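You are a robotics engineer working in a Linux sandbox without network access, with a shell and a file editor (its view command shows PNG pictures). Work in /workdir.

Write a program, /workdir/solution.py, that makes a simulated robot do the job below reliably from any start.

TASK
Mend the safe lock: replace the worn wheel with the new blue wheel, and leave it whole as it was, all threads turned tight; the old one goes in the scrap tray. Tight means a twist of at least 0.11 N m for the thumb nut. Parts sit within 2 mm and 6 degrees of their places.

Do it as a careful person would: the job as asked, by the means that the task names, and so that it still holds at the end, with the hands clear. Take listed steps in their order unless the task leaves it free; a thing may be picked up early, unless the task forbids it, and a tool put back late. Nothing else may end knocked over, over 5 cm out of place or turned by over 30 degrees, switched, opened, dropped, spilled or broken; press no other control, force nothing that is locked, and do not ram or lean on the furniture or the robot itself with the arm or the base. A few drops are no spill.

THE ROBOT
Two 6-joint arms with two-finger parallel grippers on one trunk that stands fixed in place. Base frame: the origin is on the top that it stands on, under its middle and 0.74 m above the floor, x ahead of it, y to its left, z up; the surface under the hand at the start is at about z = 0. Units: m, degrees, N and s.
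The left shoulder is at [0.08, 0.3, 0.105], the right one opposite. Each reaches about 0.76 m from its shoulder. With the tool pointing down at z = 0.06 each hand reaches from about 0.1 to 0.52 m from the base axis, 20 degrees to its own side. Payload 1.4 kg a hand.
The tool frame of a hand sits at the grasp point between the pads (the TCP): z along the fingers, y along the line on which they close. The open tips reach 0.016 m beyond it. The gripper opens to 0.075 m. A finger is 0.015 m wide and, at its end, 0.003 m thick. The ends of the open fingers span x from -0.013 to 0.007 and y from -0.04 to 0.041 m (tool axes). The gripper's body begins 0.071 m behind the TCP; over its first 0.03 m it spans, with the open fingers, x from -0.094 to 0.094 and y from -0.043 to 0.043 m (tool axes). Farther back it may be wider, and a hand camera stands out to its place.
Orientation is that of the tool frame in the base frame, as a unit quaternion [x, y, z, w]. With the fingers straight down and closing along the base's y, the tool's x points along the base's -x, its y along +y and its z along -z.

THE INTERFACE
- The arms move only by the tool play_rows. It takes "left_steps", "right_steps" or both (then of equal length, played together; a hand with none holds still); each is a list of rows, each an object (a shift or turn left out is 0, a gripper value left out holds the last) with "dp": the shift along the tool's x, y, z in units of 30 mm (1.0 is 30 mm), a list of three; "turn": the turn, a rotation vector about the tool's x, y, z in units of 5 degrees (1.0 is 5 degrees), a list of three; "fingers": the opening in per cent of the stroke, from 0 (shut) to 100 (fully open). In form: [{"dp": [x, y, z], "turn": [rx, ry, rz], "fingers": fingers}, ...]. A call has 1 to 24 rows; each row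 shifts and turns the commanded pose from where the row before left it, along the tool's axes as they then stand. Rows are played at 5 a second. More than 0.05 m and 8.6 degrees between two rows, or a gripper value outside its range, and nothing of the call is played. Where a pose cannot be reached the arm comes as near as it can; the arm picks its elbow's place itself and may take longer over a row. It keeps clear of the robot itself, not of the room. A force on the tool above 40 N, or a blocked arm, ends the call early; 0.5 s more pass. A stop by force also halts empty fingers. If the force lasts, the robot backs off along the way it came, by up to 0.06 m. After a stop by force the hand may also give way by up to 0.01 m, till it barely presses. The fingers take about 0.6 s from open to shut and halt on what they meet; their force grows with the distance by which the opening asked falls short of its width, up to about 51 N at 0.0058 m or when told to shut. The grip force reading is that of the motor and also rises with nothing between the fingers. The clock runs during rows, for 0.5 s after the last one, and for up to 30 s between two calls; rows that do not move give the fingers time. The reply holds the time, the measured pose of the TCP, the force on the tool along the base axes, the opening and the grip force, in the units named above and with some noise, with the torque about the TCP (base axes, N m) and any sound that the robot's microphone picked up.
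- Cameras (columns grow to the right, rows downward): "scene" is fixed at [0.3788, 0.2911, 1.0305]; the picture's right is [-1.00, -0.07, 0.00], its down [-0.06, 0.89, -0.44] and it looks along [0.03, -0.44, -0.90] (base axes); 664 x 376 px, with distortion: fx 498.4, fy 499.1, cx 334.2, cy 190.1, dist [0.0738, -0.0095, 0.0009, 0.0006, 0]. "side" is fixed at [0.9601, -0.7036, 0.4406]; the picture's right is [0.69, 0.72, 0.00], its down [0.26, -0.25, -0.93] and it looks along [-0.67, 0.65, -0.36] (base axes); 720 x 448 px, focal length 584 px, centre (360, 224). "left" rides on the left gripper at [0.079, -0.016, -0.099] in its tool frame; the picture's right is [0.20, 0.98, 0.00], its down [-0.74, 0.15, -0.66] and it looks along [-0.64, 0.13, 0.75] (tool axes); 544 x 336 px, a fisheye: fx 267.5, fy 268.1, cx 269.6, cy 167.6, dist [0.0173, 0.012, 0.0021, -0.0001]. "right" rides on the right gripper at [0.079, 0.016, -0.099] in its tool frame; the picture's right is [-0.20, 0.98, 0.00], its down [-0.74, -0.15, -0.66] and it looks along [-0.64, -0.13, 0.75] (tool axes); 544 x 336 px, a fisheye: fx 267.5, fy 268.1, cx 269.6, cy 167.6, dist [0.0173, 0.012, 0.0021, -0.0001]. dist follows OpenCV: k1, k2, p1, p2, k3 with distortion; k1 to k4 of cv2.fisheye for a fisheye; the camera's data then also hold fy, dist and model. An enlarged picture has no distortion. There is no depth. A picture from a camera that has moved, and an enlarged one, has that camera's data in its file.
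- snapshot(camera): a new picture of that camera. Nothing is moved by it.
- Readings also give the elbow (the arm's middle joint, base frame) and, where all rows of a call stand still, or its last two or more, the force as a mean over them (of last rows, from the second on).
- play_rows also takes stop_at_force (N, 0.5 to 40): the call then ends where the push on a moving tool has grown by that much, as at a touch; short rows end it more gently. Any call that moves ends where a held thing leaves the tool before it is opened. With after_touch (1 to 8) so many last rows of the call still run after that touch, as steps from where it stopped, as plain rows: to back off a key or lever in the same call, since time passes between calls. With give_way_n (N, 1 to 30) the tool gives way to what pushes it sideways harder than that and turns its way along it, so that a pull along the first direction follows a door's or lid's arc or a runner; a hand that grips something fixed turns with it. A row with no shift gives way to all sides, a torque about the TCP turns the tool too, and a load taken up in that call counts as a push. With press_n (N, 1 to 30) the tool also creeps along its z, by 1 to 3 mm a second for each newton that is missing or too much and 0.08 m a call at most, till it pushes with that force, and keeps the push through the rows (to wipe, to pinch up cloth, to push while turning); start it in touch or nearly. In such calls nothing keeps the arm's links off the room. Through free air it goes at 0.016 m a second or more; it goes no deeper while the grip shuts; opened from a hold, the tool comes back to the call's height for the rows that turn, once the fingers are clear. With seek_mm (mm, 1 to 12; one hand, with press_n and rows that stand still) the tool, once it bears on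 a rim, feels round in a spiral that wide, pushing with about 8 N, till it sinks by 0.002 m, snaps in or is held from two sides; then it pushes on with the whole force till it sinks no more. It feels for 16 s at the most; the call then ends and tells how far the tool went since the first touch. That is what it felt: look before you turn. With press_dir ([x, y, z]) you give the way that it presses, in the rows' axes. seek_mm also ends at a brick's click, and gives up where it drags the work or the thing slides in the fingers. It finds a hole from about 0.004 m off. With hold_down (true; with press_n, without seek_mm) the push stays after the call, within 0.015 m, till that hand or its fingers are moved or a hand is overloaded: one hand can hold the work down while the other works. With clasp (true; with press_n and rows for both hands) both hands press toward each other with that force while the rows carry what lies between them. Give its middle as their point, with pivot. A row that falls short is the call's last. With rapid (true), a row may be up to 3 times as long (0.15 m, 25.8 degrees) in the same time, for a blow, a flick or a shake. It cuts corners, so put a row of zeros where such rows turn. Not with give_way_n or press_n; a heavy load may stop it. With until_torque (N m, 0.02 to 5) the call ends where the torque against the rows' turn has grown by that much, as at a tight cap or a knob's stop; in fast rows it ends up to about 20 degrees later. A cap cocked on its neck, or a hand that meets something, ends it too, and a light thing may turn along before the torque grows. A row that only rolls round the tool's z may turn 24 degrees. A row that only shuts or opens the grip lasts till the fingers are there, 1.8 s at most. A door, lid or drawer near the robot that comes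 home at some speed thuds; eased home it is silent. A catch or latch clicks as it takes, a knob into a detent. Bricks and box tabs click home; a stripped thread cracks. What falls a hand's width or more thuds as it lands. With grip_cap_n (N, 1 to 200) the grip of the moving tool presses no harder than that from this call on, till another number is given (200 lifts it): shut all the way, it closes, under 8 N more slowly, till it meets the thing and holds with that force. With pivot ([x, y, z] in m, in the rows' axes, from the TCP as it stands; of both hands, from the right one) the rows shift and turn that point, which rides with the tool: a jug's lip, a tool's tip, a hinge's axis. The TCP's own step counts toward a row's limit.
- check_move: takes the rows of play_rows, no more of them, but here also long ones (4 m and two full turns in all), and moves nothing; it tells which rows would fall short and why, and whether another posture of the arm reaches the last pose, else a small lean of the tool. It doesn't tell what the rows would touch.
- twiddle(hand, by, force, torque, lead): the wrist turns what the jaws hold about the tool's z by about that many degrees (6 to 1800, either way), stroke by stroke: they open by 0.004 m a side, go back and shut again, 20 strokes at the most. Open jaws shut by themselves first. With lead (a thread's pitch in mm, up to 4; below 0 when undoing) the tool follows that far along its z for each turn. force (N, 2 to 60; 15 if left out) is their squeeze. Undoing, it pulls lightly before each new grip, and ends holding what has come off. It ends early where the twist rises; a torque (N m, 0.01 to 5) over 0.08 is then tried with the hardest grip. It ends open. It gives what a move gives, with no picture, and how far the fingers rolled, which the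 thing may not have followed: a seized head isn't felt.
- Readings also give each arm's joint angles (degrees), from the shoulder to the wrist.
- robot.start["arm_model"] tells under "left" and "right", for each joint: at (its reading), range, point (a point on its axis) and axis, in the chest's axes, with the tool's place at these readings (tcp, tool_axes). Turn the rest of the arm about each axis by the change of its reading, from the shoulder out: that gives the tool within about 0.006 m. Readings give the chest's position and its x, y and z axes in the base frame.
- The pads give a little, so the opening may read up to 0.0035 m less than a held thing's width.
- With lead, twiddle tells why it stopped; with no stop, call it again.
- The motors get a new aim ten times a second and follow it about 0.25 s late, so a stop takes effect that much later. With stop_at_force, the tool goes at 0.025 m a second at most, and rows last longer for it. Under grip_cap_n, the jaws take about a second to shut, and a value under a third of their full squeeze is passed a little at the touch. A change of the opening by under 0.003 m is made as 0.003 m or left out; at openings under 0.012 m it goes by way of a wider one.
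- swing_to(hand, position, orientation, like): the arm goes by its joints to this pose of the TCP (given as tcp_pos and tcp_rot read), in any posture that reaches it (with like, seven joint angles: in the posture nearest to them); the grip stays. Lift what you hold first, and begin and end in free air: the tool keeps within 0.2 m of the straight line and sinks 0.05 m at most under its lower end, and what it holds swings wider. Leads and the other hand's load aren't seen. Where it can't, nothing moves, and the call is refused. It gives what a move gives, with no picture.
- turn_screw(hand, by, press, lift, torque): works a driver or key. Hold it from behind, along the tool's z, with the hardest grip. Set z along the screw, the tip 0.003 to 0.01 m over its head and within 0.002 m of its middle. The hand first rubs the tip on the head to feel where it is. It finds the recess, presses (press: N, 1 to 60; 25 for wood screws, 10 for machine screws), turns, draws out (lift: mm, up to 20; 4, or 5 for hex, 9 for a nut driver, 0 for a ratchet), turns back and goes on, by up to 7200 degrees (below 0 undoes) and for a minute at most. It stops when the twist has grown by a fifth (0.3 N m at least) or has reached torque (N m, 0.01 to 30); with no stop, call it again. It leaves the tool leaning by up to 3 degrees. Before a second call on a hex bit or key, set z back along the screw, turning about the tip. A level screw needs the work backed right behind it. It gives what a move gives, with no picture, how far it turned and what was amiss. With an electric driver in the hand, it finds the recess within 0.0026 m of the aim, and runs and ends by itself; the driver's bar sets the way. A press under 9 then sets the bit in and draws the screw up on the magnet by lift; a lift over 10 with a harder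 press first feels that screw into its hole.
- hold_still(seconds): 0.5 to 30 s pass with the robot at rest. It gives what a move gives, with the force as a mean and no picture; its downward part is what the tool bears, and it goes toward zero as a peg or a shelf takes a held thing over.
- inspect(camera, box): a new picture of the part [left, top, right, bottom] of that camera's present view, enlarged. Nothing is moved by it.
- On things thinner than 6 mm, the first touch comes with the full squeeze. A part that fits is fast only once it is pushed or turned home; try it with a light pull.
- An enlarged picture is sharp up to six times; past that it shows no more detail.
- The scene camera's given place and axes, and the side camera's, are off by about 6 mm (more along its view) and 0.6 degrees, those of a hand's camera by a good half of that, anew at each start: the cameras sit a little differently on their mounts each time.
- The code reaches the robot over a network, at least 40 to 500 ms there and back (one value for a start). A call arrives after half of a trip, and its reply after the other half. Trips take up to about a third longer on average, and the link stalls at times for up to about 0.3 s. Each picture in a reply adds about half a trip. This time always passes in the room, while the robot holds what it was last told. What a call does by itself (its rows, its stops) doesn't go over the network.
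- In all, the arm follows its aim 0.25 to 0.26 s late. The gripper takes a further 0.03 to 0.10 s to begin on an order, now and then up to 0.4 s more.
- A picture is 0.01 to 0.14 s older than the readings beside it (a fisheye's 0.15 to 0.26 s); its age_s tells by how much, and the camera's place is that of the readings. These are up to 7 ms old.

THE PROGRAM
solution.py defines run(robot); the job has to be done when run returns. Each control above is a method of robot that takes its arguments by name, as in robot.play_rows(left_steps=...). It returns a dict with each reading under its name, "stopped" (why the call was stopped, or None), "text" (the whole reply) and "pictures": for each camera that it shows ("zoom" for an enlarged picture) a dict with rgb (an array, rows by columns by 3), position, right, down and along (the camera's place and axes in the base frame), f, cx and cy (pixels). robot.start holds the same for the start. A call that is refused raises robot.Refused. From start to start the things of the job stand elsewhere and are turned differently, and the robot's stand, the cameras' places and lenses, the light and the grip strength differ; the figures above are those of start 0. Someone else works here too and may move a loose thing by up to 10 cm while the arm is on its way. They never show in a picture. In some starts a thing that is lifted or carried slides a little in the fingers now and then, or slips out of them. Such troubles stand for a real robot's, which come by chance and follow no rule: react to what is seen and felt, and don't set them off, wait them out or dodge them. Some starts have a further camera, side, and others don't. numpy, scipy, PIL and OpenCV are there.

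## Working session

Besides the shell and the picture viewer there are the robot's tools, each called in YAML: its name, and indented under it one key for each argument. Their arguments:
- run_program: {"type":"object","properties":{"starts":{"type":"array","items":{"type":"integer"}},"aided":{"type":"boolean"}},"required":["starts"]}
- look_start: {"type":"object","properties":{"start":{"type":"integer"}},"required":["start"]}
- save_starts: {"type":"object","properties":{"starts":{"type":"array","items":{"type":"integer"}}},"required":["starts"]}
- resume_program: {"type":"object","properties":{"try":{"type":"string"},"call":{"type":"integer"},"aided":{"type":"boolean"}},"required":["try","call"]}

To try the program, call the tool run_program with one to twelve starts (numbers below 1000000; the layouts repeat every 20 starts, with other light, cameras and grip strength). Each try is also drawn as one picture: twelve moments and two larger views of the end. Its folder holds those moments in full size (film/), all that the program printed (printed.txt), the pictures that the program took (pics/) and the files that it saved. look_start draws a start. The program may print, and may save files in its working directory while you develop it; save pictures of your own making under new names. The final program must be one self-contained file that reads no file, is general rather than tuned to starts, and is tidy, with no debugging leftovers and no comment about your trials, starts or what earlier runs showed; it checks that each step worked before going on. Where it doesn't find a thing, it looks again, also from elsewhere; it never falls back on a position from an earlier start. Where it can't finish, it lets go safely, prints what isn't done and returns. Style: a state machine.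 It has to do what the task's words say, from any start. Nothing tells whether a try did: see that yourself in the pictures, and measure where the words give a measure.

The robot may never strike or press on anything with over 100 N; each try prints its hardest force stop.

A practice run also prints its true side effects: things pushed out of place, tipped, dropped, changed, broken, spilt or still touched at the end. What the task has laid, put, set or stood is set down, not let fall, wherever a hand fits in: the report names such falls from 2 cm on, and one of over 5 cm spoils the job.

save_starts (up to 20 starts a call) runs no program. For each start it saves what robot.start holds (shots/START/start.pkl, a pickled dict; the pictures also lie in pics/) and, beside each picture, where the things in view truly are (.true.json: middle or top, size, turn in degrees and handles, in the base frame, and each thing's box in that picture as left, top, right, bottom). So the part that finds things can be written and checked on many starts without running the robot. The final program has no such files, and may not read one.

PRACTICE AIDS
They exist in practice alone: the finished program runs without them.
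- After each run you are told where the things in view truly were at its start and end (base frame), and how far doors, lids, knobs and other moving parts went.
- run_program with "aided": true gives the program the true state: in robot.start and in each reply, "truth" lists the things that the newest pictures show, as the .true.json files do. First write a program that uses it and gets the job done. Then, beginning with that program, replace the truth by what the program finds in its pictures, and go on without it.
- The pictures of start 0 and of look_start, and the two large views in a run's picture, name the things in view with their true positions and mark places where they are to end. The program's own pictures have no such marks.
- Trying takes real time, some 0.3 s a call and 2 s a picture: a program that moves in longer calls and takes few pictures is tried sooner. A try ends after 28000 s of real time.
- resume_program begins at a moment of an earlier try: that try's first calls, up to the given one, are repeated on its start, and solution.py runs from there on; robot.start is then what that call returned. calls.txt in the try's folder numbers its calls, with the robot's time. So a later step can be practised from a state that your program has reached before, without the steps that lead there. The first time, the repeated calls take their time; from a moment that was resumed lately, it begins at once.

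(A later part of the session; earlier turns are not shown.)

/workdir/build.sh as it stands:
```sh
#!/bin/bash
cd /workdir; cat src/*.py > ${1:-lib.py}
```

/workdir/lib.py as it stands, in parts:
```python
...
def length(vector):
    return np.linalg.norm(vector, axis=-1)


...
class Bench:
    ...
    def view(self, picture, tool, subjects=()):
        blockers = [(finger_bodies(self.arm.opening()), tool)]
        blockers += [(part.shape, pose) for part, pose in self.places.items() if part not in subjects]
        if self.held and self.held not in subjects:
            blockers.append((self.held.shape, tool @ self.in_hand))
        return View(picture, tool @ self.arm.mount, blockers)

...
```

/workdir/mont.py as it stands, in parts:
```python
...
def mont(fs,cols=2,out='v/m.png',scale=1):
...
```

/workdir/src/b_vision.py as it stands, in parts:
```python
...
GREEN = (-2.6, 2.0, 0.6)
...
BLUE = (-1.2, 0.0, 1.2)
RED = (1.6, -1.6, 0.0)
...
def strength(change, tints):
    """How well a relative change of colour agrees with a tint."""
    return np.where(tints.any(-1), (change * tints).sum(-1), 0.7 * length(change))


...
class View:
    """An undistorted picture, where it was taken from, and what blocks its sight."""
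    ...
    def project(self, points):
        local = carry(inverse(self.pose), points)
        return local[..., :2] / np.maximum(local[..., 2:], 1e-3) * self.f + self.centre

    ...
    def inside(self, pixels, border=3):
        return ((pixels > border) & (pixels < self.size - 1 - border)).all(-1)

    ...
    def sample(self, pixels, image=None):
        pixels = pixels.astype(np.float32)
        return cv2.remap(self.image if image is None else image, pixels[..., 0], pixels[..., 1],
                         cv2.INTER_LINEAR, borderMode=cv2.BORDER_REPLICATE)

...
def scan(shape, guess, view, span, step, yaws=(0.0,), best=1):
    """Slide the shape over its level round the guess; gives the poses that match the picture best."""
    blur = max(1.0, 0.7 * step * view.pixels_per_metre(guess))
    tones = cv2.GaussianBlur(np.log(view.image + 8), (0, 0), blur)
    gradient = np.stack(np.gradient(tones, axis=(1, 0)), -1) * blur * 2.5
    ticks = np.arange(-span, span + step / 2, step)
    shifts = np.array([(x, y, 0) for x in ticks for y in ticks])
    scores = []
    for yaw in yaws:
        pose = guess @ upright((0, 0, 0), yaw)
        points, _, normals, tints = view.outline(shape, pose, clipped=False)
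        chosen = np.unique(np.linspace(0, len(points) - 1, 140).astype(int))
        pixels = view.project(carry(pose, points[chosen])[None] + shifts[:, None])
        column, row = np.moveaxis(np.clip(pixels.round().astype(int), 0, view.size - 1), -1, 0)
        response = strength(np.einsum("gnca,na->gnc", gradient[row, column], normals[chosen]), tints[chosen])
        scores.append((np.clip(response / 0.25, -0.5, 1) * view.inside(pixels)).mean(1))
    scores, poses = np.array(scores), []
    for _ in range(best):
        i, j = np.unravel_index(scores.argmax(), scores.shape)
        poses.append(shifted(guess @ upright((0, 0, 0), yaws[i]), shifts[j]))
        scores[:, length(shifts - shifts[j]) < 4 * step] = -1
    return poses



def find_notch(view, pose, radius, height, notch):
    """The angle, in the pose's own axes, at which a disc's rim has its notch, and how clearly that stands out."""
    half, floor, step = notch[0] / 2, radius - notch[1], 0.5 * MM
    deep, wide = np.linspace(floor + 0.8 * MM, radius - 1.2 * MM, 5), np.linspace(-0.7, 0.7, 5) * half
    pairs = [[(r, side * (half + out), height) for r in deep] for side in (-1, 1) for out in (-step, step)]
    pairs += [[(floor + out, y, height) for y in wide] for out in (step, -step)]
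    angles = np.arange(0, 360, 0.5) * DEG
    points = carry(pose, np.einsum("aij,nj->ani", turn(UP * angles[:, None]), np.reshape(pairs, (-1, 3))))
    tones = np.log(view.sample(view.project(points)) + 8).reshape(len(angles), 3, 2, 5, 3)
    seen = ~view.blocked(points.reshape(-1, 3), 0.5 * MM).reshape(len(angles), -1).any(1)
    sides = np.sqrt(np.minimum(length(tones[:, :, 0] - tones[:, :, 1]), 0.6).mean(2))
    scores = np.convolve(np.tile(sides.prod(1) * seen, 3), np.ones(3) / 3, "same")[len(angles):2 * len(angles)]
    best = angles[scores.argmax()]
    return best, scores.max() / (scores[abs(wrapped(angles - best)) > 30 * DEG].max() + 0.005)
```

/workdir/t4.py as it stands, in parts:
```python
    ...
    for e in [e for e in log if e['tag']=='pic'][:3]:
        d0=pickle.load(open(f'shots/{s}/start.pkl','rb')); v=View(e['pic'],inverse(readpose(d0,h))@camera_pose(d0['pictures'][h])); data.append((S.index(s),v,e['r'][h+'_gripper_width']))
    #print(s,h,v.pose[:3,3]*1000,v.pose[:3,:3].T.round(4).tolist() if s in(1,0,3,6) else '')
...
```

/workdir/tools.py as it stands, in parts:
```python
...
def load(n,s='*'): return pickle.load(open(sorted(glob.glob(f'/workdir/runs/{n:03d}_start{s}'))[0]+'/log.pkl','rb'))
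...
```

```bash
cd /workdir && cat src/c_models.py src/d_arm.py
```

```text
# ---------------------------------------------------------------- the things of the job

def mark(x, y, radius, height, tint):
    return disc(x, y, radius, (height, height), tint)


def wheel(body, face):
    return Shape(disc(0, 0, 23, (0.1, 7), body), mark(0, 0, 15, 7, face), mark(0, 0, 6.4, 7, ANY))


class Part:
    """A loose part. Its frame lies at its foot. Measures are given in mm.

    hold: how far over its foot the fingertips take it; seat: its place in the lock;
    entry: the height of its foot at which its hole meets the post or stud; notch: the notch's width and depth.
    """

    def __init__(self, name, shape, width, height, hold, seat, entry, notch=None):
        self.name, self.shape = name, shape
        self.width, self.height, self.hold, self.entry = np.multiply((width, height, hold, entry), MM)
        self.seat = frame(np.multiply(seat, MM))
        self.notch = None if notch is None else np.multiply(notch, MM)


LOCK_BASE = Shape(block(0, 0, (94.85, 47.75), (0, 7.8), GREEN),
                  *(mark(x, y, 4.45, 9.3, BRIGHT) for x in (-84, 84) for y in (-37, 37)),
                  block(51.7, 0, (20.2, 11.8), (8, 16), BRASS, foot=False),
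                  disc(0, 0, 23, (10.4, 17.3), BRASS), mark(0, 0, 15, 17.3, GREEN), disc(0, 0, 13, (17.5, 21.5), ANY),
                  disc(0, 0, 6, (21.5, 46.4), ANY, foot=False), disc(0, 0, 5, (46.4, 48), None),
                  *(disc(x, 0, 2.5, (8, 52), None) for x in (-42, 42)),
                  *(disc(x, 0, 2.5, (52, 63.5), BRIGHT, foot=False) for x in (-42, 42)))
NUT_SHAPE = Shape(disc(0, 0, 12.5, (4.2, 12.7), BRASS, crease=LIT), disc(0, 0, 7, (0, 4.2), None))
HOOD_SHAPE = Shape(block(0, 0, (53.9, 28.9), (0, 43.85), DARK, foot=False),
                   mark(0, 0, 7, 44.3, BRASS), mark(0, 0, 4.9, 44.3, opposite(BRASS)))

NUTS = [Part("thumb nut", NUT_SHAPE, 25, 12.7, 4, (x, 0, 52), 65) for x in (-42, 42)]
HOOD = Part("hood", HOOD_SHAPE, 58, 44, 20, (0, 0, 8), 24)
CAM = Part("drive cam", Shape(disc(0, 0, 16.9, (0.5, 7.8), ANY, crease=ANY), mark(0, 0, 6.4, 7.8, ANY)),
           34, 7.8, 2.2, (0, 0, 40), 48, (8, 4))
RED_WHEEL = Part("red wheel", wheel(BRASS, RED), 46, 7, 1.5, (0, 0, 32.9), 48, (5, 5))
SPACER = Part("spacer", Shape(disc(0, 0, 13, (0, 4), ANY), mark(0, 0, 6.4, 4, ANY)), 26, 4, 0.7, (0, 0, 28.9), 48)
WORN_WHEEL = Part("worn wheel", wheel(DARK, BLUE), 46, 7, 1.2, (0, 0, 21.6), 48, (5, 5))
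NEW_WHEEL = Part("blue wheel", wheel(BRASS, BLUE), 46, 7, 1.5, (0, 0, 21.6), 48, (5, 5))

PLATE = LOCK_BASE
LOCK = LOCK_BASE.joined(HOOD_SHAPE, HOOD.seat).joined(NUT_SHAPE, NUTS[0].seat).joined(NUT_SHAPE, NUTS[1].seat)

# ---------------------------------------------------------------- the arm

TIP = 16.2 * MM
FULL_OPENING = 75 * MM
TURNING_JOINTS = [0, 1, 3, 4, 5, 6]
RUN_UP = np.array([0.45, -0.8, -1.0, 1.2, 1.0, 1.0]) * DEG


def finger_bodies(opening):
    sections = (16.2, -5.5, 2.6), (-11, -40, 7.5), (-52, -95, 25)
    return Shape(*(Wedge([(x, side * (opening / 2 / MM + y), z) for z, back, thick in pair
                          for x in (7, back) for y in (0, thick)])
                   for side in (-1, 1) for pair in (sections[:2], sections[1:])))


def finger_outlines(opening):
    lines = (((4.5, 0, 16.24), (-3.5, 0, 16.24), (0, 1, 0), 12), ((-6.7, 0, 14.3), (-21.9, 0.11, -2.84), (0, 1, 0), 24),
             ((6.37, 3.26, 13), (6.37, 6.66, -7), (0, -1, 0), 30), ((6.4, 1.2, 16), (6.4, 2, 16), (0, 0, -1), 4))
    out = np.array([0, opening / 2 / MM, 0])
    return Shape(*(Line((out + start) * mirror, (out + end) * mirror, np.multiply(inward, mirror), count, opposite(LIT))
                   for mirror in ((1, 1, 1), (1, -1, 1)) for start, end, inward, count in lines))


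def row_between(start, goal):
    step = inverse(start) @ goal
    return {"dp": (step[:3, 3] / 0.03).tolist(), "turn": (turn_vector(step) / (5 * DEG)).tolist()}


def box_round(points, camera, lens):
    """The part of a camera's present view that holds these points."""
    local = carry(inverse(camera), points)
    radius = length(local[:, :2])[:, None] + 1e-9
    if lens.get("model") == "fisheye":
        angle = np.arctan2(radius, local[:, 2:])
        spread = angle * (1 + lens["dist"][0] * angle ** 2 + lens["dist"][1] * angle ** 4)
    else:
        spread = radius / np.maximum(local[:, 2:], 0.01)
        spread *= 1 + lens.get("dist", [0])[0] * np.minimum(spread, 1) ** 2
    pixels = local[:, :2] / radius * spread * lens["f"] + (lens["cx"], lens["cy"])
    size = np.array(lens["rgb"].shape[1::-1])
    low = np.clip(pixels.min(0), 0, size - 40)
    return [int(edge) for edge in np.r_[low, np.clip(pixels.max(0), low + 40, size)]]


class Arm:
    """One arm with its hand camera. Poses are true ones: what the pictures have taught is applied to the readings."""

    def __init__(self, robot, side):
        self.robot, self.side, self.reply = robot, side, robot.start
        model, chest = robot.start["arm_model"][side], np.array(robot.start["chest position"])
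        self.rest = np.array(model["at"])[TURNING_JOINTS] * DEG
        self.limits = np.array(model["range"])[TURNING_JOINTS] * DEG + np.array([1, -1]) * DEG
        self.pivots = np.array(model["point"])[TURNING_JOINTS] + chest
        self.axes = unit(np.array(model["axis"])[TURNING_JOINTS])
        self.tool = frame(model["tcp"] + chest, Rotation.from_matrix(np.array(model["tool_axes"]).T).as_matrix())
        self.lens = robot.start["pictures"][side]
        self.read_mount = self.mount = inverse(self.reading()) @ camera_pose(self.lens)
        self.offsets, self.residue = np.zeros(9), np.zeros(6)
        self.doubt = np.diag(np.r_[np.array([0.8, 0.8, 0.8, 2.5, 2.5, 2]) * DEG, np.array([15, 15, 4]) * MM] ** 2)
        self.drag, self.droop = np.array([0.25, 0.45, 0.4, 0.55, 0.6, 0.45]) * DEG, np.zeros(6)
        self.lose_aim()

    # -- readings and kinematics

    def reading(self):
        return frame(self.reply[self.side + "_tcp_pos"], Rotation.from_quat(self.reply[self.side + "_tcp_rot"]).as_matrix())

    def angles(self):
        return np.array(self.reply[self.side + "_joint angles"])[TURNING_JOINTS] * DEG

    def opening(self):
        return self.reply[self.side + "_gripper_width"]

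    def chain(self, angles):
        """The tool's pose as it would be read at these joint angles, and how each joint moves it."""
        pose, pivots, axes = np.eye(4), [], []
        for pivot, axis, swing in zip(self.pivots, self.axes, turn(self.axes * (angles - self.rest)[:, None])):
            pivots.append(carry(pose, pivot))
            axes.append(pose[:3, :3] @ axis)
            pose = pose @ frame(pivot - swing @ pivot, swing)
        pose = pose @ self.tool
        return pose, np.c_[np.cross(axes, pose[:3, 3] - np.array(pivots)), axes].T

    def error_basis(self, angles):
        return np.c_[self.chain(angles)[1], np.eye(6)[:, :3]]

    def corrected(self, reading, angles):
        return nudged(reading, self.error_basis(angles) @ self.offsets + self.residue)

    def pose(self):
        return self.corrected(self.reading(), self.angles())

    def learn(self, believed, true):
        """Take in that the tool, believed to be at one pose, was seen to be at another."""
        basis = self.error_basis(self.angles())
        surprise = difference(true, believed) + self.residue
        noise = np.diag(np.repeat([1.0 * MM, 0.25 * DEG], 3) ** 2)
        gain = self.doubt @ basis.T @ np.linalg.inv(basis @ self.doubt @ basis.T + noise)
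        self.offsets = self.offsets + gain @ surprise
        self.doubt = self.doubt - gain @ basis @ self.doubt
        self.residue = surprise - basis @ gain @ surprise
        self.goal = self.corrected(self.chain(self.posture)[0], self.posture)

    def bearing(self, point):
        away = point[:2] - self.pivots[0, :2]
        return np.arctan2(away[1], away[0])

    def roll(self, pose):
        return wrapped(heading(pose) - self.bearing(pose[:3, 3]))

    def solve(self, goal, seed=None):
        """Joint angles that bring the tool to the goal; out of reach, the tool leans before it falls short."""
        if seed is None:
            seed = np.array([self.bearing(goal[:3, 3]), 25 * DEG, 80 * DEG, 75 * DEG, 90 * DEG, self.roll(goal)])
            seed[[0, 5]] *= np.sign(self.axes[[0, 5], 2])
        angles, weights = np.clip(seed, *self.limits.T), np.repeat([1, 0.02], 3)
        for _ in range(60):
            pose, slopes = self.chain(angles)
            miss = difference(goal, nudged(pose, np.c_[slopes, np.eye(6)[:, :3]] @ self.offsets + self.residue))
            free = np.ones(6, bool)
            for _ in range(2):
                weighted = slopes * weights[:, None] * free
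                step = np.linalg.solve(weighted.T @ weighted + 1e-6 * np.eye(6), weighted.T @ (miss * weights))
                free &= abs(np.clip(angles + step, *self.limits.T) - angles) > 1e-9
            angles = np.clip(angles + step * min(1, 0.25 / (abs(step).max() + 1e-9)), *self.limits.T)
            if abs(step).max() < 1e-4:
                break
        return angles, miss

    def margin(self, goal):
        """The least room, as an angle, that any joint has left at the goal; below 0 if it is out of reach."""
        angles, miss = self.solve(goal)
        short = length(miss[:3]) / 0.05 + length(miss[3:])
        return -short if short > 0.1 * DEG else abs(angles[:, None] - self.limits).min()

    # -- motion

    def play(self, aims, opening=None, **options):
        """Command the tool through these poses, one a row; tells whether all of them were played."""
        for first in range(0, len(aims), 24):
            rows = []
            for aim in aims[first:first + 24]:
                rows.append(row_between(self.aim, aim))
                if opening is not None:
                    rows[-1]["fingers"] = float(np.clip(opening / FULL_OPENING * 100, 0, 100))
                self.aim = aim
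            self.reply = self.robot.play_rows(**{self.side + "_steps": rows}, **options)
            if self.reply["stopped"] or "press_n" in options:
                self.lose_aim()
                return False
        return True

    def lose_aim(self):
        """After a call that left the command somewhere unknown, go on from where the tool is."""
        self.aim, self.goal, self.aim_known = self.reading(), self.pose(), False
        self.posture, self.running = self.angles(), np.zeros(6)

    def regain_aim(self):
        """In free air, set the command outright to where the tool is."""
        self.lose_aim()
        try:
            self.reply = self.robot.swing_to(hand=self.side, position=self.aim[:3, 3].tolist(),
                                             orientation=Rotation.from_matrix(self.aim[:3, :3]).as_quat().tolist(),
                                             like=self.reply[self.side + "_joint angles"])
            self.aim_known = True
        except self.robot.Refused:
            pass

    def route(self, start, goal, stride, swing):
        """Poses along a straight line; the tool turns the way round that the wrist can go."""
        spin = self.roll(goal) - self.roll(start) + wrapped(self.bearing(goal[:3, 3]) - self.bearing(start[:3, 3]))
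        shift, lean = np.split(difference(frame(goal[:3, 3], turn(-UP * spin) @ goal[:3, :3]), start), 2)
        count = int(np.ceil(max(length(shift) / stride, np.hypot(spin, length(lean)) / swing, 1e-6)))
        return [frame(start[:3, 3] + shift * share, turn(UP * spin * share) @ turn(lean * share) @ start[:3, :3])
                for share in np.arange(1, count + 1) / count]

    def follow(self, postures, **options):
        """Run through joint postures, leading each joint by what its friction holds it back."""
        aims = [self.aim]
        for angles in postures:
            self.running = np.clip(self.running + (angles - self.posture) / (0.15 * DEG), -1, 1)
            self.posture = angles
            led = self.chain(np.clip(angles + self.running * self.drag + self.droop, *self.limits.T))[0]
            last, step = aims[-1], difference(led, aims[-1])
            count = int(max(length(step[:3]) / (48 * MM), length(step[3:]) / (8.5 * DEG))) + 1
            aims += [nudged(last, step * (k + 1) / count) for k in range(count)]
        return self.play(aims[1:], **options)

    def move(self, *goals, stride=25 * MM, swing=6.5 * DEG, **options):
        """Go in straight lines through the goals."""
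        postures = [self.posture]
        for goal in goals:
            for pose in self.route(self.goal, goal, stride, swing):
                postures.append(self.solve(pose, postures[-1])[0])
            self.goal = goal
        return self.follow(postures[1:], **options)

    def shift(self, vector, stride=4 * MM, **options):
        return self.move(shifted(self.goal, vector), stride=stride, **options)

    def relax(self):
        """Take the push off whatever the tool touches."""
        self.goal = self.pose()
        self.posture, self.running = self.solve(self.goal, self.posture)[0], np.zeros(6)
        self.follow([self.posture])

    def grip(self, opening, **options):
        self.play([self.aim], opening, **options)

    def joint_miss(self):
        """How far each joint is short of the posture that it was sent to."""
        wanted, slopes = self.chain(self.posture)
        return np.linalg.lstsq(slopes, difference(wanted, self.reading()), rcond=1e-2)[0]

    def ease_to(self, goal, run_up=RUN_UP):
        """Come down on the goal with every joint running one way, so that its friction acts alike each time."""
        if not self.aim_known:
            self.regain_aim()
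        angles, self.goal = self.solve(goal, self.posture)[0], goal
        self.follow([angles + run_up * share for share in (1, 1, 0.66, 0.33, 0, 0)])

    def find_friction(self):
        """Approach the present pose from two sides to learn how far the joints trail and droop."""
        goal, misses = self.goal, []
        for way in (-1, 1) * 2:
            self.ease_to(goal, 1.6 * way * RUN_UP)
            misses.append(self.joint_miss())
        trail = (misses[0] + misses[2] - misses[1] - misses[3]) / 4 * np.sign(RUN_UP)
        self.drag = np.clip(self.drag + trail, 0.1 * DEG, 1.5 * DEG)
        self.droop = np.clip(self.droop + np.mean(misses, 0), -2 * DEG, 2 * DEG)

    def settle(self, goal, across=0.8 * MM, along=1.0 * MM, tries=6):
        """Ease to the goal, in free air, till the readings show the tool there; tells whether it came near."""
        for attempt in range(tries):
            self.ease_to(goal)
            lag = self.joint_miss()
            if abs(lag).max() > 2.5 * DEG:
                self.lose_aim()
            else:
                self.droop = np.clip(self.droop + 0.4 * lag, -2 * DEG, 2 * DEG)
            miss = difference(self.pose(), goal) / (1 + 0.15 * attempt)
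            if length(miss[:2]) < across and abs(miss[2]) < along:
                break
        return length(miss[:3]) < 3 * MM

    # -- sight

    def look(self, points):
        """An enlarged picture of these points from the hand camera, and the tool's pose at it."""
        box = box_round(points, self.pose() @ self.mount, self.lens)
        picture = self.robot.inspect(camera=self.side, box=box)["pictures"]["zoom"]
        tool = self.corrected(camera_pose(picture) @ inverse(self.read_mount), self.angles())
        return picture, tool

    def find_mount(self):
        """Learn from the open fingertips how the camera sits on the hand."""
        self.reply = self.robot.hold_still(seconds=0.5)
        corners = [(x, y * 52 * MM, z) for x, z in ((10 * MM, 25 * MM), (-15 * MM, -5 * MM)) for y in (-1, 1)]
        box = box_round(np.array(corners), self.mount, self.lens)
        picture = self.robot.inspect(camera=self.side, box=box)["pictures"]["zoom"]
        self.read_mount = inverse(self.reading()) @ camera_pose(picture)
        view, tips = View(picture, self.read_mount), finger_outlines(self.opening())
        guess = scan(tips, np.eye(4), view, 14 * MM, 0.8 * MM)[0]
        match = fit(tips, guess, [view], (4, 4, 4, 0.15, 0.15, 0.15), 2.5 * MM)
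        if match.share > 0.85:
            self.mount = inverse(match.pose) @ self.read_mount
        return match.share > 0.85


def heading(tool):
    """The way that the hand camera looks, seen from above."""
    return np.arctan2(-tool[0, 1], tool[1, 1])


def tool_at(tips, yaw, lean=0.0):
    """The tool's pose with the fingertips' middle at this point, leaning about the line on which they close."""
    axes = turn(UP * yaw) @ turn((0, -lean, 0)) @ FINGERS_DOWN
    return frame(tips - axes[:, 2] * TIP, axes)
```

```bash
cd /workdir && cat src/e_hands.py dbg.py tools.py mont.py solution.py
```

```text
# ---------------------------------------------------------------- seeing and handling the parts

LOCK_CORNERS = np.array([(x, y, 0) for x in (-100, 100) for y in (-58, 58)] + [(-50, 0, 70), (50, 0, 70)]) * MM
STUD_TOP = 65 * MM


def cage(radius, height):
    return np.array([(x, y, z) for x in (-radius, radius) for y in (-radius, radius) for z in (0, height)])


class Bench:
    """What is known of the things on the bench, and the working arm's ways of seeing and handling them."""

    def __init__(self, arm, lock, along):
        self.arm, self.lock, self.along = arm, lock, along
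        self.places, self.seated, self.notches = {}, [], {}
        self.held = self.in_hand = None

    def lock_shape(self):
        shape = LOCK_BASE
        for part in self.seated:
            shape = shape.joined(part.shape, inverse(self.lock) @ self.places[part])
        return shape

    def view(self, picture, tool, subjects=()):
        blockers = [(finger_bodies(self.arm.opening()), tool)]
        blockers += [(part.shape, pose) for part, pose in self.places.items() if part not in subjects]
        if self.held and self.held not in subjects:
            blockers.append((self.held.shape, tool @ self.in_hand))
        return View(picture, tool @ self.arm.mount, blockers)

    def see_lock(self):
        picture, tool = self.arm.look(carry(self.lock, LOCK_CORNERS))
        view, shape = self.view(picture, tool, self.seated), self.lock_shape()
        match = fit(shape, self.lock, [view], (10, 10, 10, 3, 3, 3))
        true = self.lock @ inverse(match.pose) @ tool
        print('  lock', round(match.share, 2), match.count, (difference(true, tool) / np.repeat([MM, DEG], 3)).round(1), match.spread.round(2))
        self.arm.learn(tool, true)

    def see_held(self):
        part = self.held
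        picture, tool = self.arm.look(carry(self.arm.pose() @ self.in_hand, cage(part.width / 2 + 8 * MM, part.height)))
        view = self.view(picture, tool, [part])
        match = fit(part.shape, tool @ self.in_hand, [view], (3, 3, 1.5, 1, 1, 1), 3 * MM)
        print('  held', round(match.share, 2), match.count, (difference(match.pose, tool @ self.in_hand) / np.repeat([MM, DEG], 3)).round(1), match.spread.round(2))
        self.in_hand = inverse(tool) @ match.pose

    def see_part(self, part):
        picture, tool = self.arm.look(carry(self.places[part], cage(part.width / 2 + 14 * MM, part.height)))
        view = self.view(picture, tool, [part])
        guess = scan(part.shape, self.places[part], view, 12 * MM, 0.6 * MM)[0]
        match = fit(part.shape, guess, [view], (3, 3, 3, 0.7, 0.7, 0.01 if part is not HOOD else 5), 2.5 * MM)
        print('  part', round(match.share, 2), match.count, (difference(match.pose, self.places[part]) / np.repeat([MM, DEG], 3)).round(1), match.spread.round(2))
        self.places[part] = upright(match.pose[:3, 3], yaw_of(match.pose))
        if part.notch is not None:
            angle, clear = find_notch(view, match.pose, part.width / 2, part.height, part.notch)
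            print('  notch', round(angle / DEG, 1), round(clear, 1))

    def take(self, part, yaw):
        arm = self.arm
        opening = min(part.width + 14 * MM, FULL_OPENING)
        arm.move(tool_at(self.places[part][:3, 3] + UP * (part.height + 20 * MM), yaw), opening=opening)
        arm.settle(tool_at(self.places[part][:3, 3] + UP * (part.height + 8 * MM), yaw), 2 * MM, 2 * MM)
        self.see_part(part)
        foot = self.places[part][:3, 3]
        arm.settle(tool_at(foot + UP * (part.height + 3 * MM), yaw))
        arm.move(tool_at(foot + UP * part.hold, yaw), stride=3 * MM)
        arm.relax()
        arm.grip(0)
        self.held, self.in_hand = part, inverse(arm.pose()) @ self.places.pop(part)
        self.in_hand[1, 3] = 0

    def holding_at(self, pose):
        return pose @ inverse(self.in_hand)

    def held_pose(self):
        return self.arm.pose() @ self.in_hand

    def thread_on(self, part, seat):
        """Bring the held part's hole onto its post or stud."""
        arm, drift = self.arm, np.zeros(3)
        def over(height):
            return self.holding_at(shifted(seat, UP * (part.entry + height - part.seat[2, 3]) - drift))
        for attempt in range(12):
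            arm.settle(over(6.5 * MM))
            arm.move(over(1.5 * MM), stride=2 * MM)
            self.see_lock()
            self.see_held()
            miss = (self.held_pose()[:3, 3] - seat[:3, 3]) * (1, 1, 0)
            print('  miss', (miss / MM).round(1), round(self.held_pose()[2, 3] / MM, 1))
            if length(miss) < (0.8 + 0.1 * attempt) * MM:
                arm.shift(-UP * (self.held_pose()[2, 3] - part.entry + 5 * MM), stride=2 * MM)
                print('  peck', ((self.held_pose()[:3, 3] - seat[:3, 3] * (1, 1, 0)) / MM).round(1), arm.reply[arm.side + '_force'])
                if self.held_pose()[2, 3] < part.entry - 2.8 * MM:
                    return True
            if attempt:
                drift += 0.5 * miss
            arm.shift(UP * 7 * MM)
        return False
import sys; sys.path.insert(0,'/workdir')
from tools import *
import lib
LOG=[]
def keep(tag,**k): LOG.append(dict(tag=tag,**k)); pickle.dump(LOG,open('log.pkl','wb'))
def truth(robot,cam='scene'):
    return {t['name']+str(i):(t.get('centre'),t.get('yaw'),t.get('tilt')) for i,t in enumerate(robot.snapshot(camera=cam)['truth']) if not any(w in t['name'] for w in('box','leaflet','scrap'))}
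def brief(a,tag):
    r=a.reply; extra={k:v for k,v in r.items() if not k.startswith(('right','left','chest')) and k not in('pictures','text','t','truth','stopped')}
    P=a.pose(); print(tag,r['t'],'tips',(carry(P,(0,0,TIP))/MM).round(1),'h',round(heading(P)/DEG,1),'tilt',round(tilt_of(P)/DEG,1),'w',round(a.opening()/MM,1),'F',r[a.side+'_force'],r[a.side+'_moment'],r['stopped'] or '',extra or '')
def restore(robot,state):
    a=Arm.__new__(Arm); a.__dict__.update(pickle.load(open(state,'rb'))); a.robot=robot; a.reply=robot.hold_still(seconds=0.5); return a
def stash(a): pickle.dump({k:v for k,v in a.__dict__.items() if k not in('robot','reply')},open('arm.pkl','wb'))
import pickle,glob,json
from lib import *
from mont import mont
np.set_printoptions(suppress=True,linewidth=170,precision=2)
def load(n,s='*'): return pickle.load(open(sorted(glob.glob(f'/workdir/runs/{n:03d}_start{s}'))[0]+'/log.pkl','rb'))
def readpose(r,h): return frame(r[h+'_tcp_pos'],Rotation.from_quat(r[h+'_tcp_rot']).as_matrix())
def draw(view,*items,scale=1):
    im=cv2.resize(view.image.clip(0,255).astype(np.uint8),None,fx=scale,fy=scale,interpolation=cv2.INTER_CUBIC)
    for shape,pose in items:
        pts,pix,n,t=view.outline(shape,pose)
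        if not len(pts): continue
        m,s=view.steps(pix,n,t,2.0)
        for p,mm,ss in zip(pix,m,s):
            c=(0,255,0) if ss>.085 and abs(mm)<1.3 else (255,0,255)
            cv2.circle(im,tuple(np.round(((p+.5)*scale-.5)*16).astype(int)),14,c,-1,cv2.LINE_AA,4)
    return im
def six(d): return np.r_[d[:3]/MM,d[3:]/DEG]
def bundle(shape,obs,names=None,fixed=(),reach=3.0):
    """obs: list of (view,pose). Linear BA of per-prism dx,dy,dtop,dlow,growx,growy (mm). fixed: (prism,param) pairs"""
    K=len(shape.pieces); H=np.eye(6*K)*0.05; b=np.zeros(6*K); N=np.zeros(K)
    for i,j in fixed: H[6*i+j,6*i+j]+=1e8
    data=[]
    for view,pose in obs:
        pts,pix,n,t=view.outline(shape,pose); m,s=view.steps(pix,n,t,reach); w=np.clip((s-.05)/.12,0,1)
        g=np.stack([((view.project(carry(pose,pts+1e-5*e))-pix)*n).sum(1) for e in np.eye(3)],1)/1e-5*MM
        Jp=np.c_[g,np.cross(pts*10,g)]; J=np.zeros((len(pts),6*K)); best=np.full(len(pts),1e9)
        for k,(at,pr) in enumerate(shape.pieces):
            l=carry(inverse(at),pts); d=length(l[:,None,:2]-pr.outline[None]); j=d.argmin(1)
            dd=d.min(1)+10*np.maximum(0,np.maximum(l[:,2]-pr.high,pr.low-l[:,2])); sel=(dd<best)&(dd<0.004); best[sel]=dd[sel]
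            gl=g@at[:3,:3]; nn=pr.normals[j]; box=len(np.unique(pr.normals,axis=0))==4
            row=np.c_[gl[:,0],gl[:,1],gl[:,2]*(abs(l[:,2]-pr.high)<1e-6),gl[:,2]*(abs(l[:,2]-pr.low)<1e-6)*(pr.high>pr.low),
                      gl[:,0]*np.sign(l[:,0]-pr.outline[:,0].mean())*(abs(l[:,0]-pr.outline[:,0].mean())>np.ptp(pr.outline[:,0])/2-1e-5) if box else (gl[:,:2]*nn).sum(1), gl[:,1]*np.sign(l[:,1]-pr.outline[:,1].mean())*(abs(l[:,1]-pr.outline[:,1].mean())>np.ptp(pr.outline[:,1])/2-1e-5)*box]
            J[sel]=0; J[sel,6*k:6*k+6]=row[sel]
        data.append([J,Jp,m,w,np.zeros(6)])
    x=np.zeros(6*K)
    for sc in (3,2,1,.7,.6,.6):
        HH=H.copy(); bb=b.copy(); keep=[]
        for J,Jp,m,w,y in data:
            ww=w/(1+((m-J@x-Jp@y)/sc)**2)**2
            A=np.linalg.inv(Jp.T@(Jp*ww[:,None])+1e-4*np.eye(6)); B=J.T@(Jp*ww[:,None])
            HH+=J.T@(J*ww[:,None])-B@A@B.T; bb+=J.T@(ww*m)-B@A@(Jp.T@(ww*m)); keep.append((A,ww))
        x=np.linalg.solve(HH,bb)
        for d,(A,ww) in zip(data,keep): d[4]=A@(d[1].T@(ww*(d[2]-d[0]@x)))
    sd=np.sqrt(np.diag(np.linalg.inv(HH)))
    for k in range(K):
        pr=shape.pieces[k][1]
        print(k,'at',carry(shape.pieces[k][0],np.r_[pr.outline.mean(0),pr.high])*1000,'r',round(np.ptp(pr.outline[:,0])*500,1),' d:',' '.join(f'{nm}={v:+.2f}' for nm,v,s in zip(('x','y','top','low','gx','gy'),x[6*k:],sd[6*k:]) if 1e-3<s<.5))
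import sys,glob
from PIL import Image, ImageDraw
def mont(fs,cols=2,out='v/m.png',scale=1):
    ims=[Image.open(f) if isinstance(f,str) else Image.fromarray(f) for f in fs]
    if scale!=1: ims=[i.resize((int(i.width*scale),int(i.height*scale)),Image.LANCZOS) for i in ims]
    w=max(i.width for i in ims); h=max(i.height for i in ims)
    W=Image.new('RGB',(w*cols,h*((len(ims)+cols-1)//cols)))
    for k,i in enumerate(ims):
        W.paste(i,(w*(k%cols),h*(k//cols)))
        if isinstance(fs[k],str): ImageDraw.Draw(W).text((w*(k%cols)+3,h*(k//cols)+3),fs[k].split('/')[-1],fill=(255,255,0))
    W.save(out)
if __name__=='__main__':
    run=sorted(glob.glob(f'runs/{sys.argv[1]}_*'))[0]; cols=int(sys.argv[2])
    mont([sorted(glob.glob(f'{run}/pics/{int(n):03d}_*.png'))[0] for n in sys.argv[3:]],cols)
import sys; sys.path.insert(0,'/workdir')
from dbg import *
def run(robot):
    L=upright((0.3,0.08,0),-90*DEG); a=restore(robot,'/workdir/runs/012_start1/arm.pkl'); y=-90*DEG
    b=Bench(a,L,y); a.grip(.04); a.lose_aim(); a.shift(UP*.004); a.regain_aim()
    b.places={HOOD:L@HOOD.seat,NUTS[1]:L@NUTS[1].seat,NUTS[0]:L@NUTS[0].seat}; b.seated=[HOOD,NUTS[1]]
    nut=(L@NUTS[0].seat)[:3,3]
    def yaw(): return [v for k,v in truth(robot,'left').items() if 'nut' in k and v[0][1]>.1][0][1]
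    for s in range(5):
        h=0; a.move(tool_at(nut+UP*.008,h)); a.settle(tool_at(nut+UP*.004,h)); b.see_lock(); a.settle(tool_at(nut+UP*.004,h)); a.relax(); a.grip(0); out=[]
        for k in range(10):
            h-=5*DEG; a.move(tool_at(nut+UP*.004,h),swing=1.7*DEG); r=a.reply; out.append(r['left_moment'][2])
            extra={k:v for k,v in r.items() if not k.startswith(('right','left','chest')) and k not in('pictures','text','t','truth') and v}
            if extra: print(k,extra)
        print(out,yaw(),round((heading(a.pose())-h)/DEG,1)); a.relax(); a.grip(.04)
    b.see_part(NUTS[0]); b.see_part(NUTS[1])
```

View /workdir/start0/pics/000_scene.png

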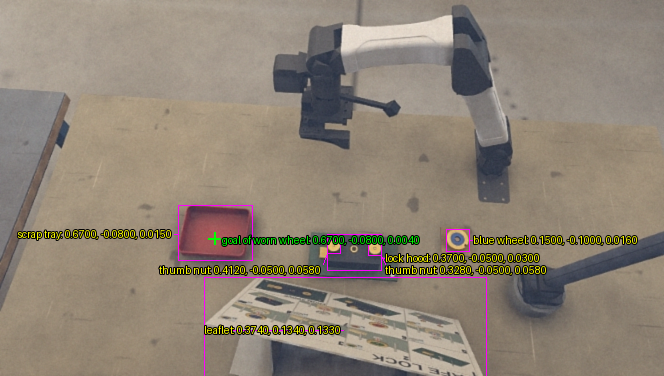

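```bash
cd /workdir && ls shots/1 shots/1/pics && cat shots/1/pics/*scene.true.json | python3 -c "
import json,sys
d=json.load(sys.stdin)
for t in (d if isinstance(d,list) else d.get('things',d)): print(t)
"; rm -f v/m.png; python3 -c "
from mont import mont
import glob
mont([glob.glob(f'shots/{s}/pics/*scene.png')[0] for s in (1,4,0,6,15,16)],2)"
```

```text
shots/1:
pics
start.pkl

shots/1/pics:
000_left.json
000_left.png
000_left.true.json
000_right.json
000_right.png
000_right.true.json
000_scene.json
000_scene.png
000_scene.true.json
000_side.json
000_side.png
000_side.true.json
{'name': 'blue wheel', 'centre': [0.25, 0.3, 0.016], 'size': [0.046, 0.046, 0.007], 'yaw': -90.0, 'tilt': 0, 'foot_top_z': [0.012, 0.019], 'box': [188, 225, 208, 245]}
{'name': 'lock hood', 'centre': [0.3, 0.08, 0.03], 'size': [0.108, 0.058, 0.044], 'yaw': -90.0, 'tilt': 0, 'foot_top_z': [0.008, 0.052], 'box': [252, 166, 303, 205]}
{'name': 'thumb nut', 'centre': [0.3, 0.122, 0.058], 'size': [0.025, 0.025, 0.013], 'yaw': -90.0, 'tilt': 0, 'foot_top_z': [0.052, 0.065], 'box': [254, 182, 265, 193]}
{'name': 'thumb nut', 'centre': [0.3, 0.038, 0.058], 'size': [0.025, 0.025, 0.013], 'yaw': -90.0, 'tilt': 0, 'foot_top_z': [0.052, 0.065], 'box': [287, 171, 298, 182]}
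{'name': 'scrap', 'top': [0.27, -0.22, 0.004], 'size': [0.134, 0.104], 'yaw': -90.0}
{'name': 'scrap tray', 'centre': [0.27, -0.22, 0.015], 'size': [0.14, 0.11, 0.03], 'yaw': -90.0, 'tilt': 0, 'foot_top_z': [0.0, 0.03], 'box': [360, 134, 425, 189]}
{'name': 'leaflet', 'centre': [0.554, -0.043, 0.133], 'size': [0.42, 0.193, 0.265], 'yaw': -80.0, 'tilt': 0, 'foot_top_z': [0.0, 0.265], 'box': [178, -2, 376, 155]}
{'name': 'relocker box', 'centre': [0.66, -0.42, 0.035], 'size': [0.17, 0.12, 0.07], 'yaw': -90.0, 'tilt': 0, 'foot_top_z': [0.0, 0.07], 'box': [369, 0, 400, 44]}
{'name': 'dial ring box', 'centre': [0.66, 0.56, 0.055], 'size': [0.15, 0.14, 0.11], 'yaw': -89.0, 'tilt': 0, 'foot_top_z': [0.0, 0.11], 'box': [-10, 69, 86, 158]}
```

View /workdir/v/m.png

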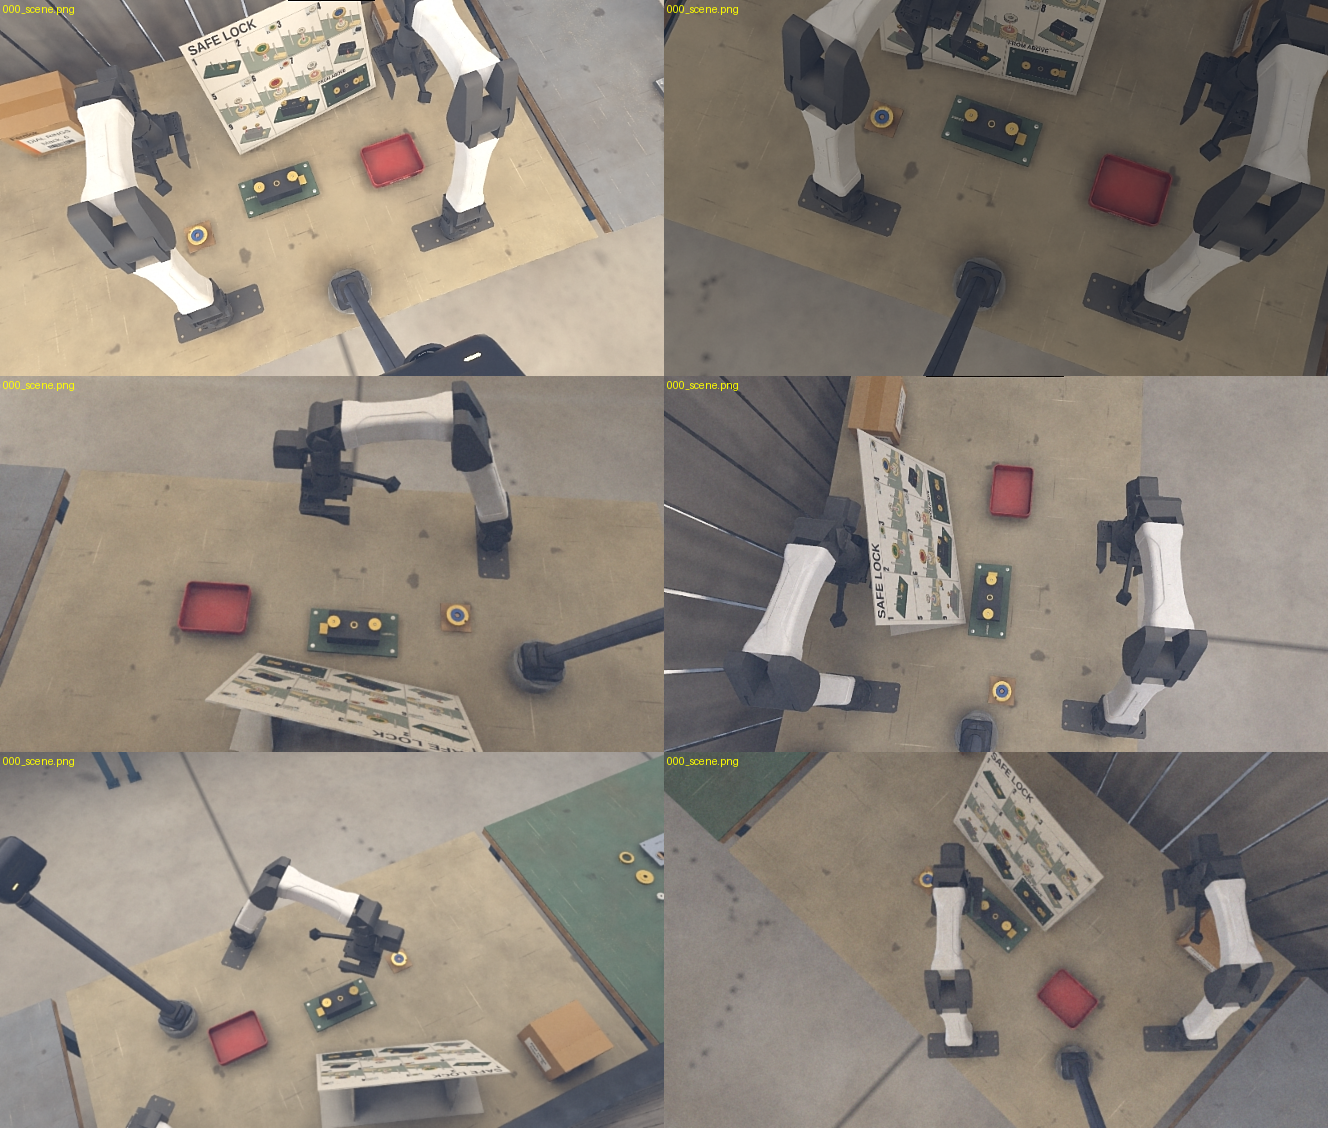

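```bash
cd /workdir && ls runs/020_start1 runs/021_start1 | head -30; cut -c1-210 runs/020_start1/printed.txt | tail -45; tail -3 runs/020_start1/calls.txt; cut -c1-200 runs/021_start1/printed.txt | tail -20
```

```text
runs/020_start1:
arm.pkl
calls.txt
film
film.png
pics
printed.txt
solution.py

runs/021_start1:
calls.txt
film
film.png
pics
printed.txt
solution.py
  lock 0.95 423 [-0.4  0.  -0.1 -0.  -0.   0. ] [0.04 0.05 0.09 0.07 0.04 0.04]
  held 0.85 58 [-0.3 -0.2 -0.5 -0.7  0.2 -0. ] [0.17 0.2  0.31 0.31 0.4  1.  ]
  held 0.85 58 [-0.  -0.   0.1 -0.1 -0.1  0. ] [0.17 0.21 0.31 0.33 0.4  1.  ]
  lock 0.95 423 [ 0.1  0.7  0.3  0.1 -0.   0.1] [0.04 0.05 0.09 0.07 0.04 0.04]
  held 0.96 65 [ 0.  -0.  -0.  -0.1 -0.1  0. ] [0.16 0.18 0.28 0.3  0.37 1.  ]
  miss [-0.2  1.3  0. ] 67.6
  lock 0.96 424 [-0.1  0.   0.1 -0.   0.  -0. ] [0.04 0.05 0.09 0.06 0.04 0.04]
  held 0.9 61 [ 0. -0. -0. -0. -0.  0.] [0.16 0.19 0.28 0.31 0.38 1.  ]
  miss [-0.1  0.2  0. ] 67.3
  peck [-0.  -0.  59.9] [-0.4, -0.3, 1.3]
True
down 264.8 tips [300.2 122.1  64.4] h 25.1 tilt 0.7 w 23.2 F [0.2, 0.0, 5.2] [0.04, -0.08, 0.02]  
0.057012439779415905
([0.3, 0.122, 0.063], 10.0, 0)
0 9.7 [-0.01, 0.0, 0.04] 0.0238 ([0.3, 0.122, 0.062], -139.0, 0)
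1 5.2 [0.06, 0.04, 0.05] 0.024 
2 10.1 [-0.02, 0.07, 0.04] 0.0238 
3 5.0 [0.01, 0.0, 0.05] 0.024 
4 9.9 [0.15, 0.05, 0.04] 0.024 ([0.3, 0.122, 0.061], -19.0, 0)
5 6.2 [0.03, 0.11, 0.03] 0.024 
6 5.7 [0.03, 0.1, 0.08] 0.024 
7 10.5 [-0.09, 0.0, 0.05] 0.0238 
8 6.3 [0.02, 0.01, 0.09] 0.024 ([0.3, 0.122, 0.06], 101.0, 0)
9 4.6 [-0.04, -0.02, 0.03] 0.024 
10 5.4 [-0.04, 0.02, 0.08] 0.024 
11 9.7 [-0.06, -0.03, 0.1] 0.024 
12 6.4 [0.02, 0.03, 0.01] 0.024 ([0.3, 0.122, 0.058], -139.0, 0)
13 10.5 [0.01, 0.07, 0.07] 0.024 ([0.3, 0.122, 0.058], 71.0, 0)
14 4.1 [0.05, 0.03, 0.07] 0.0243 ([0.3, 0.122, 0.058], 3.0, 0)
15 9.8 [-0.02, 0.01, 0.13] 0.0246 ([0.3, 0.122, 0.058], -5.0, 0)
16 10.1 [-0.04, -0.06, 0.06] 0.0246 ([0.3, 0.122, 0.058], -5.0, 0)
17 7.0 [0.02, -0.05, 0.11] 0.0246 ([0.3, 0.122, 0.058], -5.0, 0)
t 489.8
6 5.0 [0.0, (0.05, np.float64(0.4)), (0.03, np.float64(0.3)), (0.1, np.float64(0.2)), (0.02, np.float64(0.3)), (0.01, np.float64(0.6)), (0.09, np.float64(0.8))] -5.0
9 11.7 [0.01, (0.1, np.float64(1.2)), (0.16, np.float64(1.3)), (0.13, np.float64(0.8)), (0.1, np.float64(1.0)), (0.06, np.float64(0.7)), (0.09, np.float64(0.6))] -6.0
13 14.8 [0.02, (0.1, np.float64(0.7)), (0.01, np.float64(0.3)), (0.11, np.float64(0.9)), (0.18, np.float64(1.2)), (0.19, np.float64(1.4)), (0.17, np.float64(1.2))] -6.0
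18 16.1 [0.0, (0.12, np.float64(1.1)), (0.16, np.float64(1.1)), (0.08, np.float64(0.6)), (0.05, np.float64(0.8)), (0.05, np.float64(0.6)), (0.04, np.float64(0.3))] -6.0
25 22.1 [0.0, (0.1, np.float64(0.9)), (0.14, np.float64(1.2)), (0.23, np.float64(1.8)), (0.2, np.float64(1.8)), (0.17, np.float64(1.6)), (0.16, np.float64(1.7))] -9.0
35 31.4 [0.02, (0.2, np.float64(1.9)), (0.25, np.float64(1.9)), (0.2, np.float64(1.6)), (0.18, np.float64(1.2)), (0.14, np.float64(0.9)), (0.12, np.float64(0.5))] -11.0
200 56.7 [-0.03, (0.2, np.float64(1.6)), (0.22, np.float64(2.0)), (0.27, np.float64(2.6)), (0.34, np.float64(2.8)), (0.35, np.float64(2.5)), (0.47, np.float64(3.0))] -21.0
end 572.1 tips [298.  120.7  53.8] h -98.0 tilt 1.0 w 23.2 F [2.2, -3.4, -0.9] [0.07, -0.17, 0.47]  
313 570.9 s play_rows
314 572.1 s play_rows
315 572.3 s snapshot
15 [0.03, 0.02, 0.04, 0.04, 0.09] [-82.0, -90.0] {}
30 [0.06, 0.06, 0.09, 0.11, 0.1] [-97.0, -90.0] {}
45 [0.18, 0.16, 0.18, 0.16, 0.11] [-111.0, -90.0] {}
60 [0.2, 0.14, 0.13, 0.19, 0.18] [-126.0, -90.0] {}
75 [0.23, 0.28, 0.23, 0.26, 0.24] [-140.0, -90.0] {}
90 [0.27, 0.3, 0.29, 0.35, 0.3] [-154.0, -90.0] {}
105 [0.33, 0.29, 0.37, 0.35, 0.33] [-167.0, -90.0] {}
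120 [0.25, 0.31, 0.24, 0.17, 0.12] [-170.0, -90.0] {}
135 [0.28, 0.27, 0.32, 0.3, 0.26] [-179.0, -90.0] {}
```

```bash
cd /workdir
python3 - <<'E'
import re
p='/workdir/src/b_vision.py'; s=open(p).read()
s=s.replace('''    return poses



def find_notch''','''    return poses


def level_grid(centre, span, step, height):
    ticks = np.arange(-span, span + step / 2, step)
    return np.stack(np.broadcast_arrays(centre[0] + ticks[:, None], centre[1] + ticks, height), -1)


def patches(view, tint, radius, centre, span):
    """Places round the centre, on its level, where a patch of this tint and size stands out; the clearest first."""
    points = level_grid(centre, span, radius / 4, centre[2])
    pixels = view.project(points)
    tones = np.log(view.sample(pixels) + 8)
    change = cv2.GaussianBlur(tones, (0, 0), 2.5) - cv2.GaussianBlur(tones, (0, 0), 8)
    score = strength(change, np.array(tint)) * view.inside(pixels)
    peaks = (score == cv2.dilate(score, np.ones((13, 13)))) & (score > 0.02)
    return points[peaks][np.argsort(-score[peaks])]


def find_notch''')
open(p,'w').write(s)
E
./build.sh; cat > t7.py <<'E'
from tools import *
def start(s): return pickle.load(open(f'shots/{s}/start.pkl','rb'))
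def true(s):
    d=json.load(open(glob.glob(f'shots/{s}/pics/*scene.true.json')[0])); d=d if isinstance(d,list) else d.get('things',d)
    out={}
    for f in sorted(glob.glob(f'shots/{s}/pics/*.true.json')):
        d=json.load(open(f)); d=d if isinstance(d,list) else d.get('things',d)
        out.update({t['name']:t for t in d})
    return out
def plain(p):
    K=np.array([[p['f'],0,p['cx']-.5],[0,p.get('fy',p['f']),p['cy']-.5],[0,0,1]]); N=K.copy(); N[1,1]=p['f']
    return dict(p,rgb=cv2.undistort(p['rgb'],K,np.array(p.get('dist',[0]*5),float),None,N))
if __name__=='__main__':
  for s in range(20):
    v=View(plain(start(s)['pictures']['scene'])); T=true(s); out=[]
    for name,tint,r,z in (('lock hood',GREEN,.05,.008),('blue wheel',BLUE,.012,.019),('scrap tray',RED,.05,.015)):
        c=patches(v,tint,r,np.array([.35,0,z]),.6)
        d=length(c[:,:2]-T[name]['centre'][:2]); k=int(np.argmax(d<.05)) if (d<.05).any() else -1
        out.append((k,round(d[k]*1000)))
    print(s,out)
E
python3 t7.py
```

```text
0 [(4, 15), (0, 13), (0, 11)]
1 [(1, 35), (0, 10), (0, 9)]
2 [(4, 26), (0, 11), (0, 31)]
3 [(1, 24), (0, 2), (0, 7)]
4 [(2, 24), (0, 4), (0, 7)]
5 [(0, 24), (0, 5), (0, 9)]
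6 [(-1, 603), (0, 1), (0, 11)]
7 [(1, 32), (0, 11), (0, 9)]
8 [(5, 15), (0, 5), (0, 7)]
9 [(1, 50), (0, 19), (0, 21)]
10 [(1, 35), (0, 7), (0, 9)]
11 [(1, 47), (0, 21), (0, 21)]
12 [(3, 24), (0, 12), (0, 7)]
13 [(1, 24), (0, 7), (0, 7)]
14 [(6, 35), (0, 9), (0, 9)]
15 [(2, 28), (2, 4), (0, 12)]
16 [(-1, 802), (2, 14), (0, 20)]
17 [(7, 5), (0, 21), (0, 19)]
18 [(0, 25), (0, 12), (0, 9)]
19 [(0, 26), (0, 16), (0, 18)]
```

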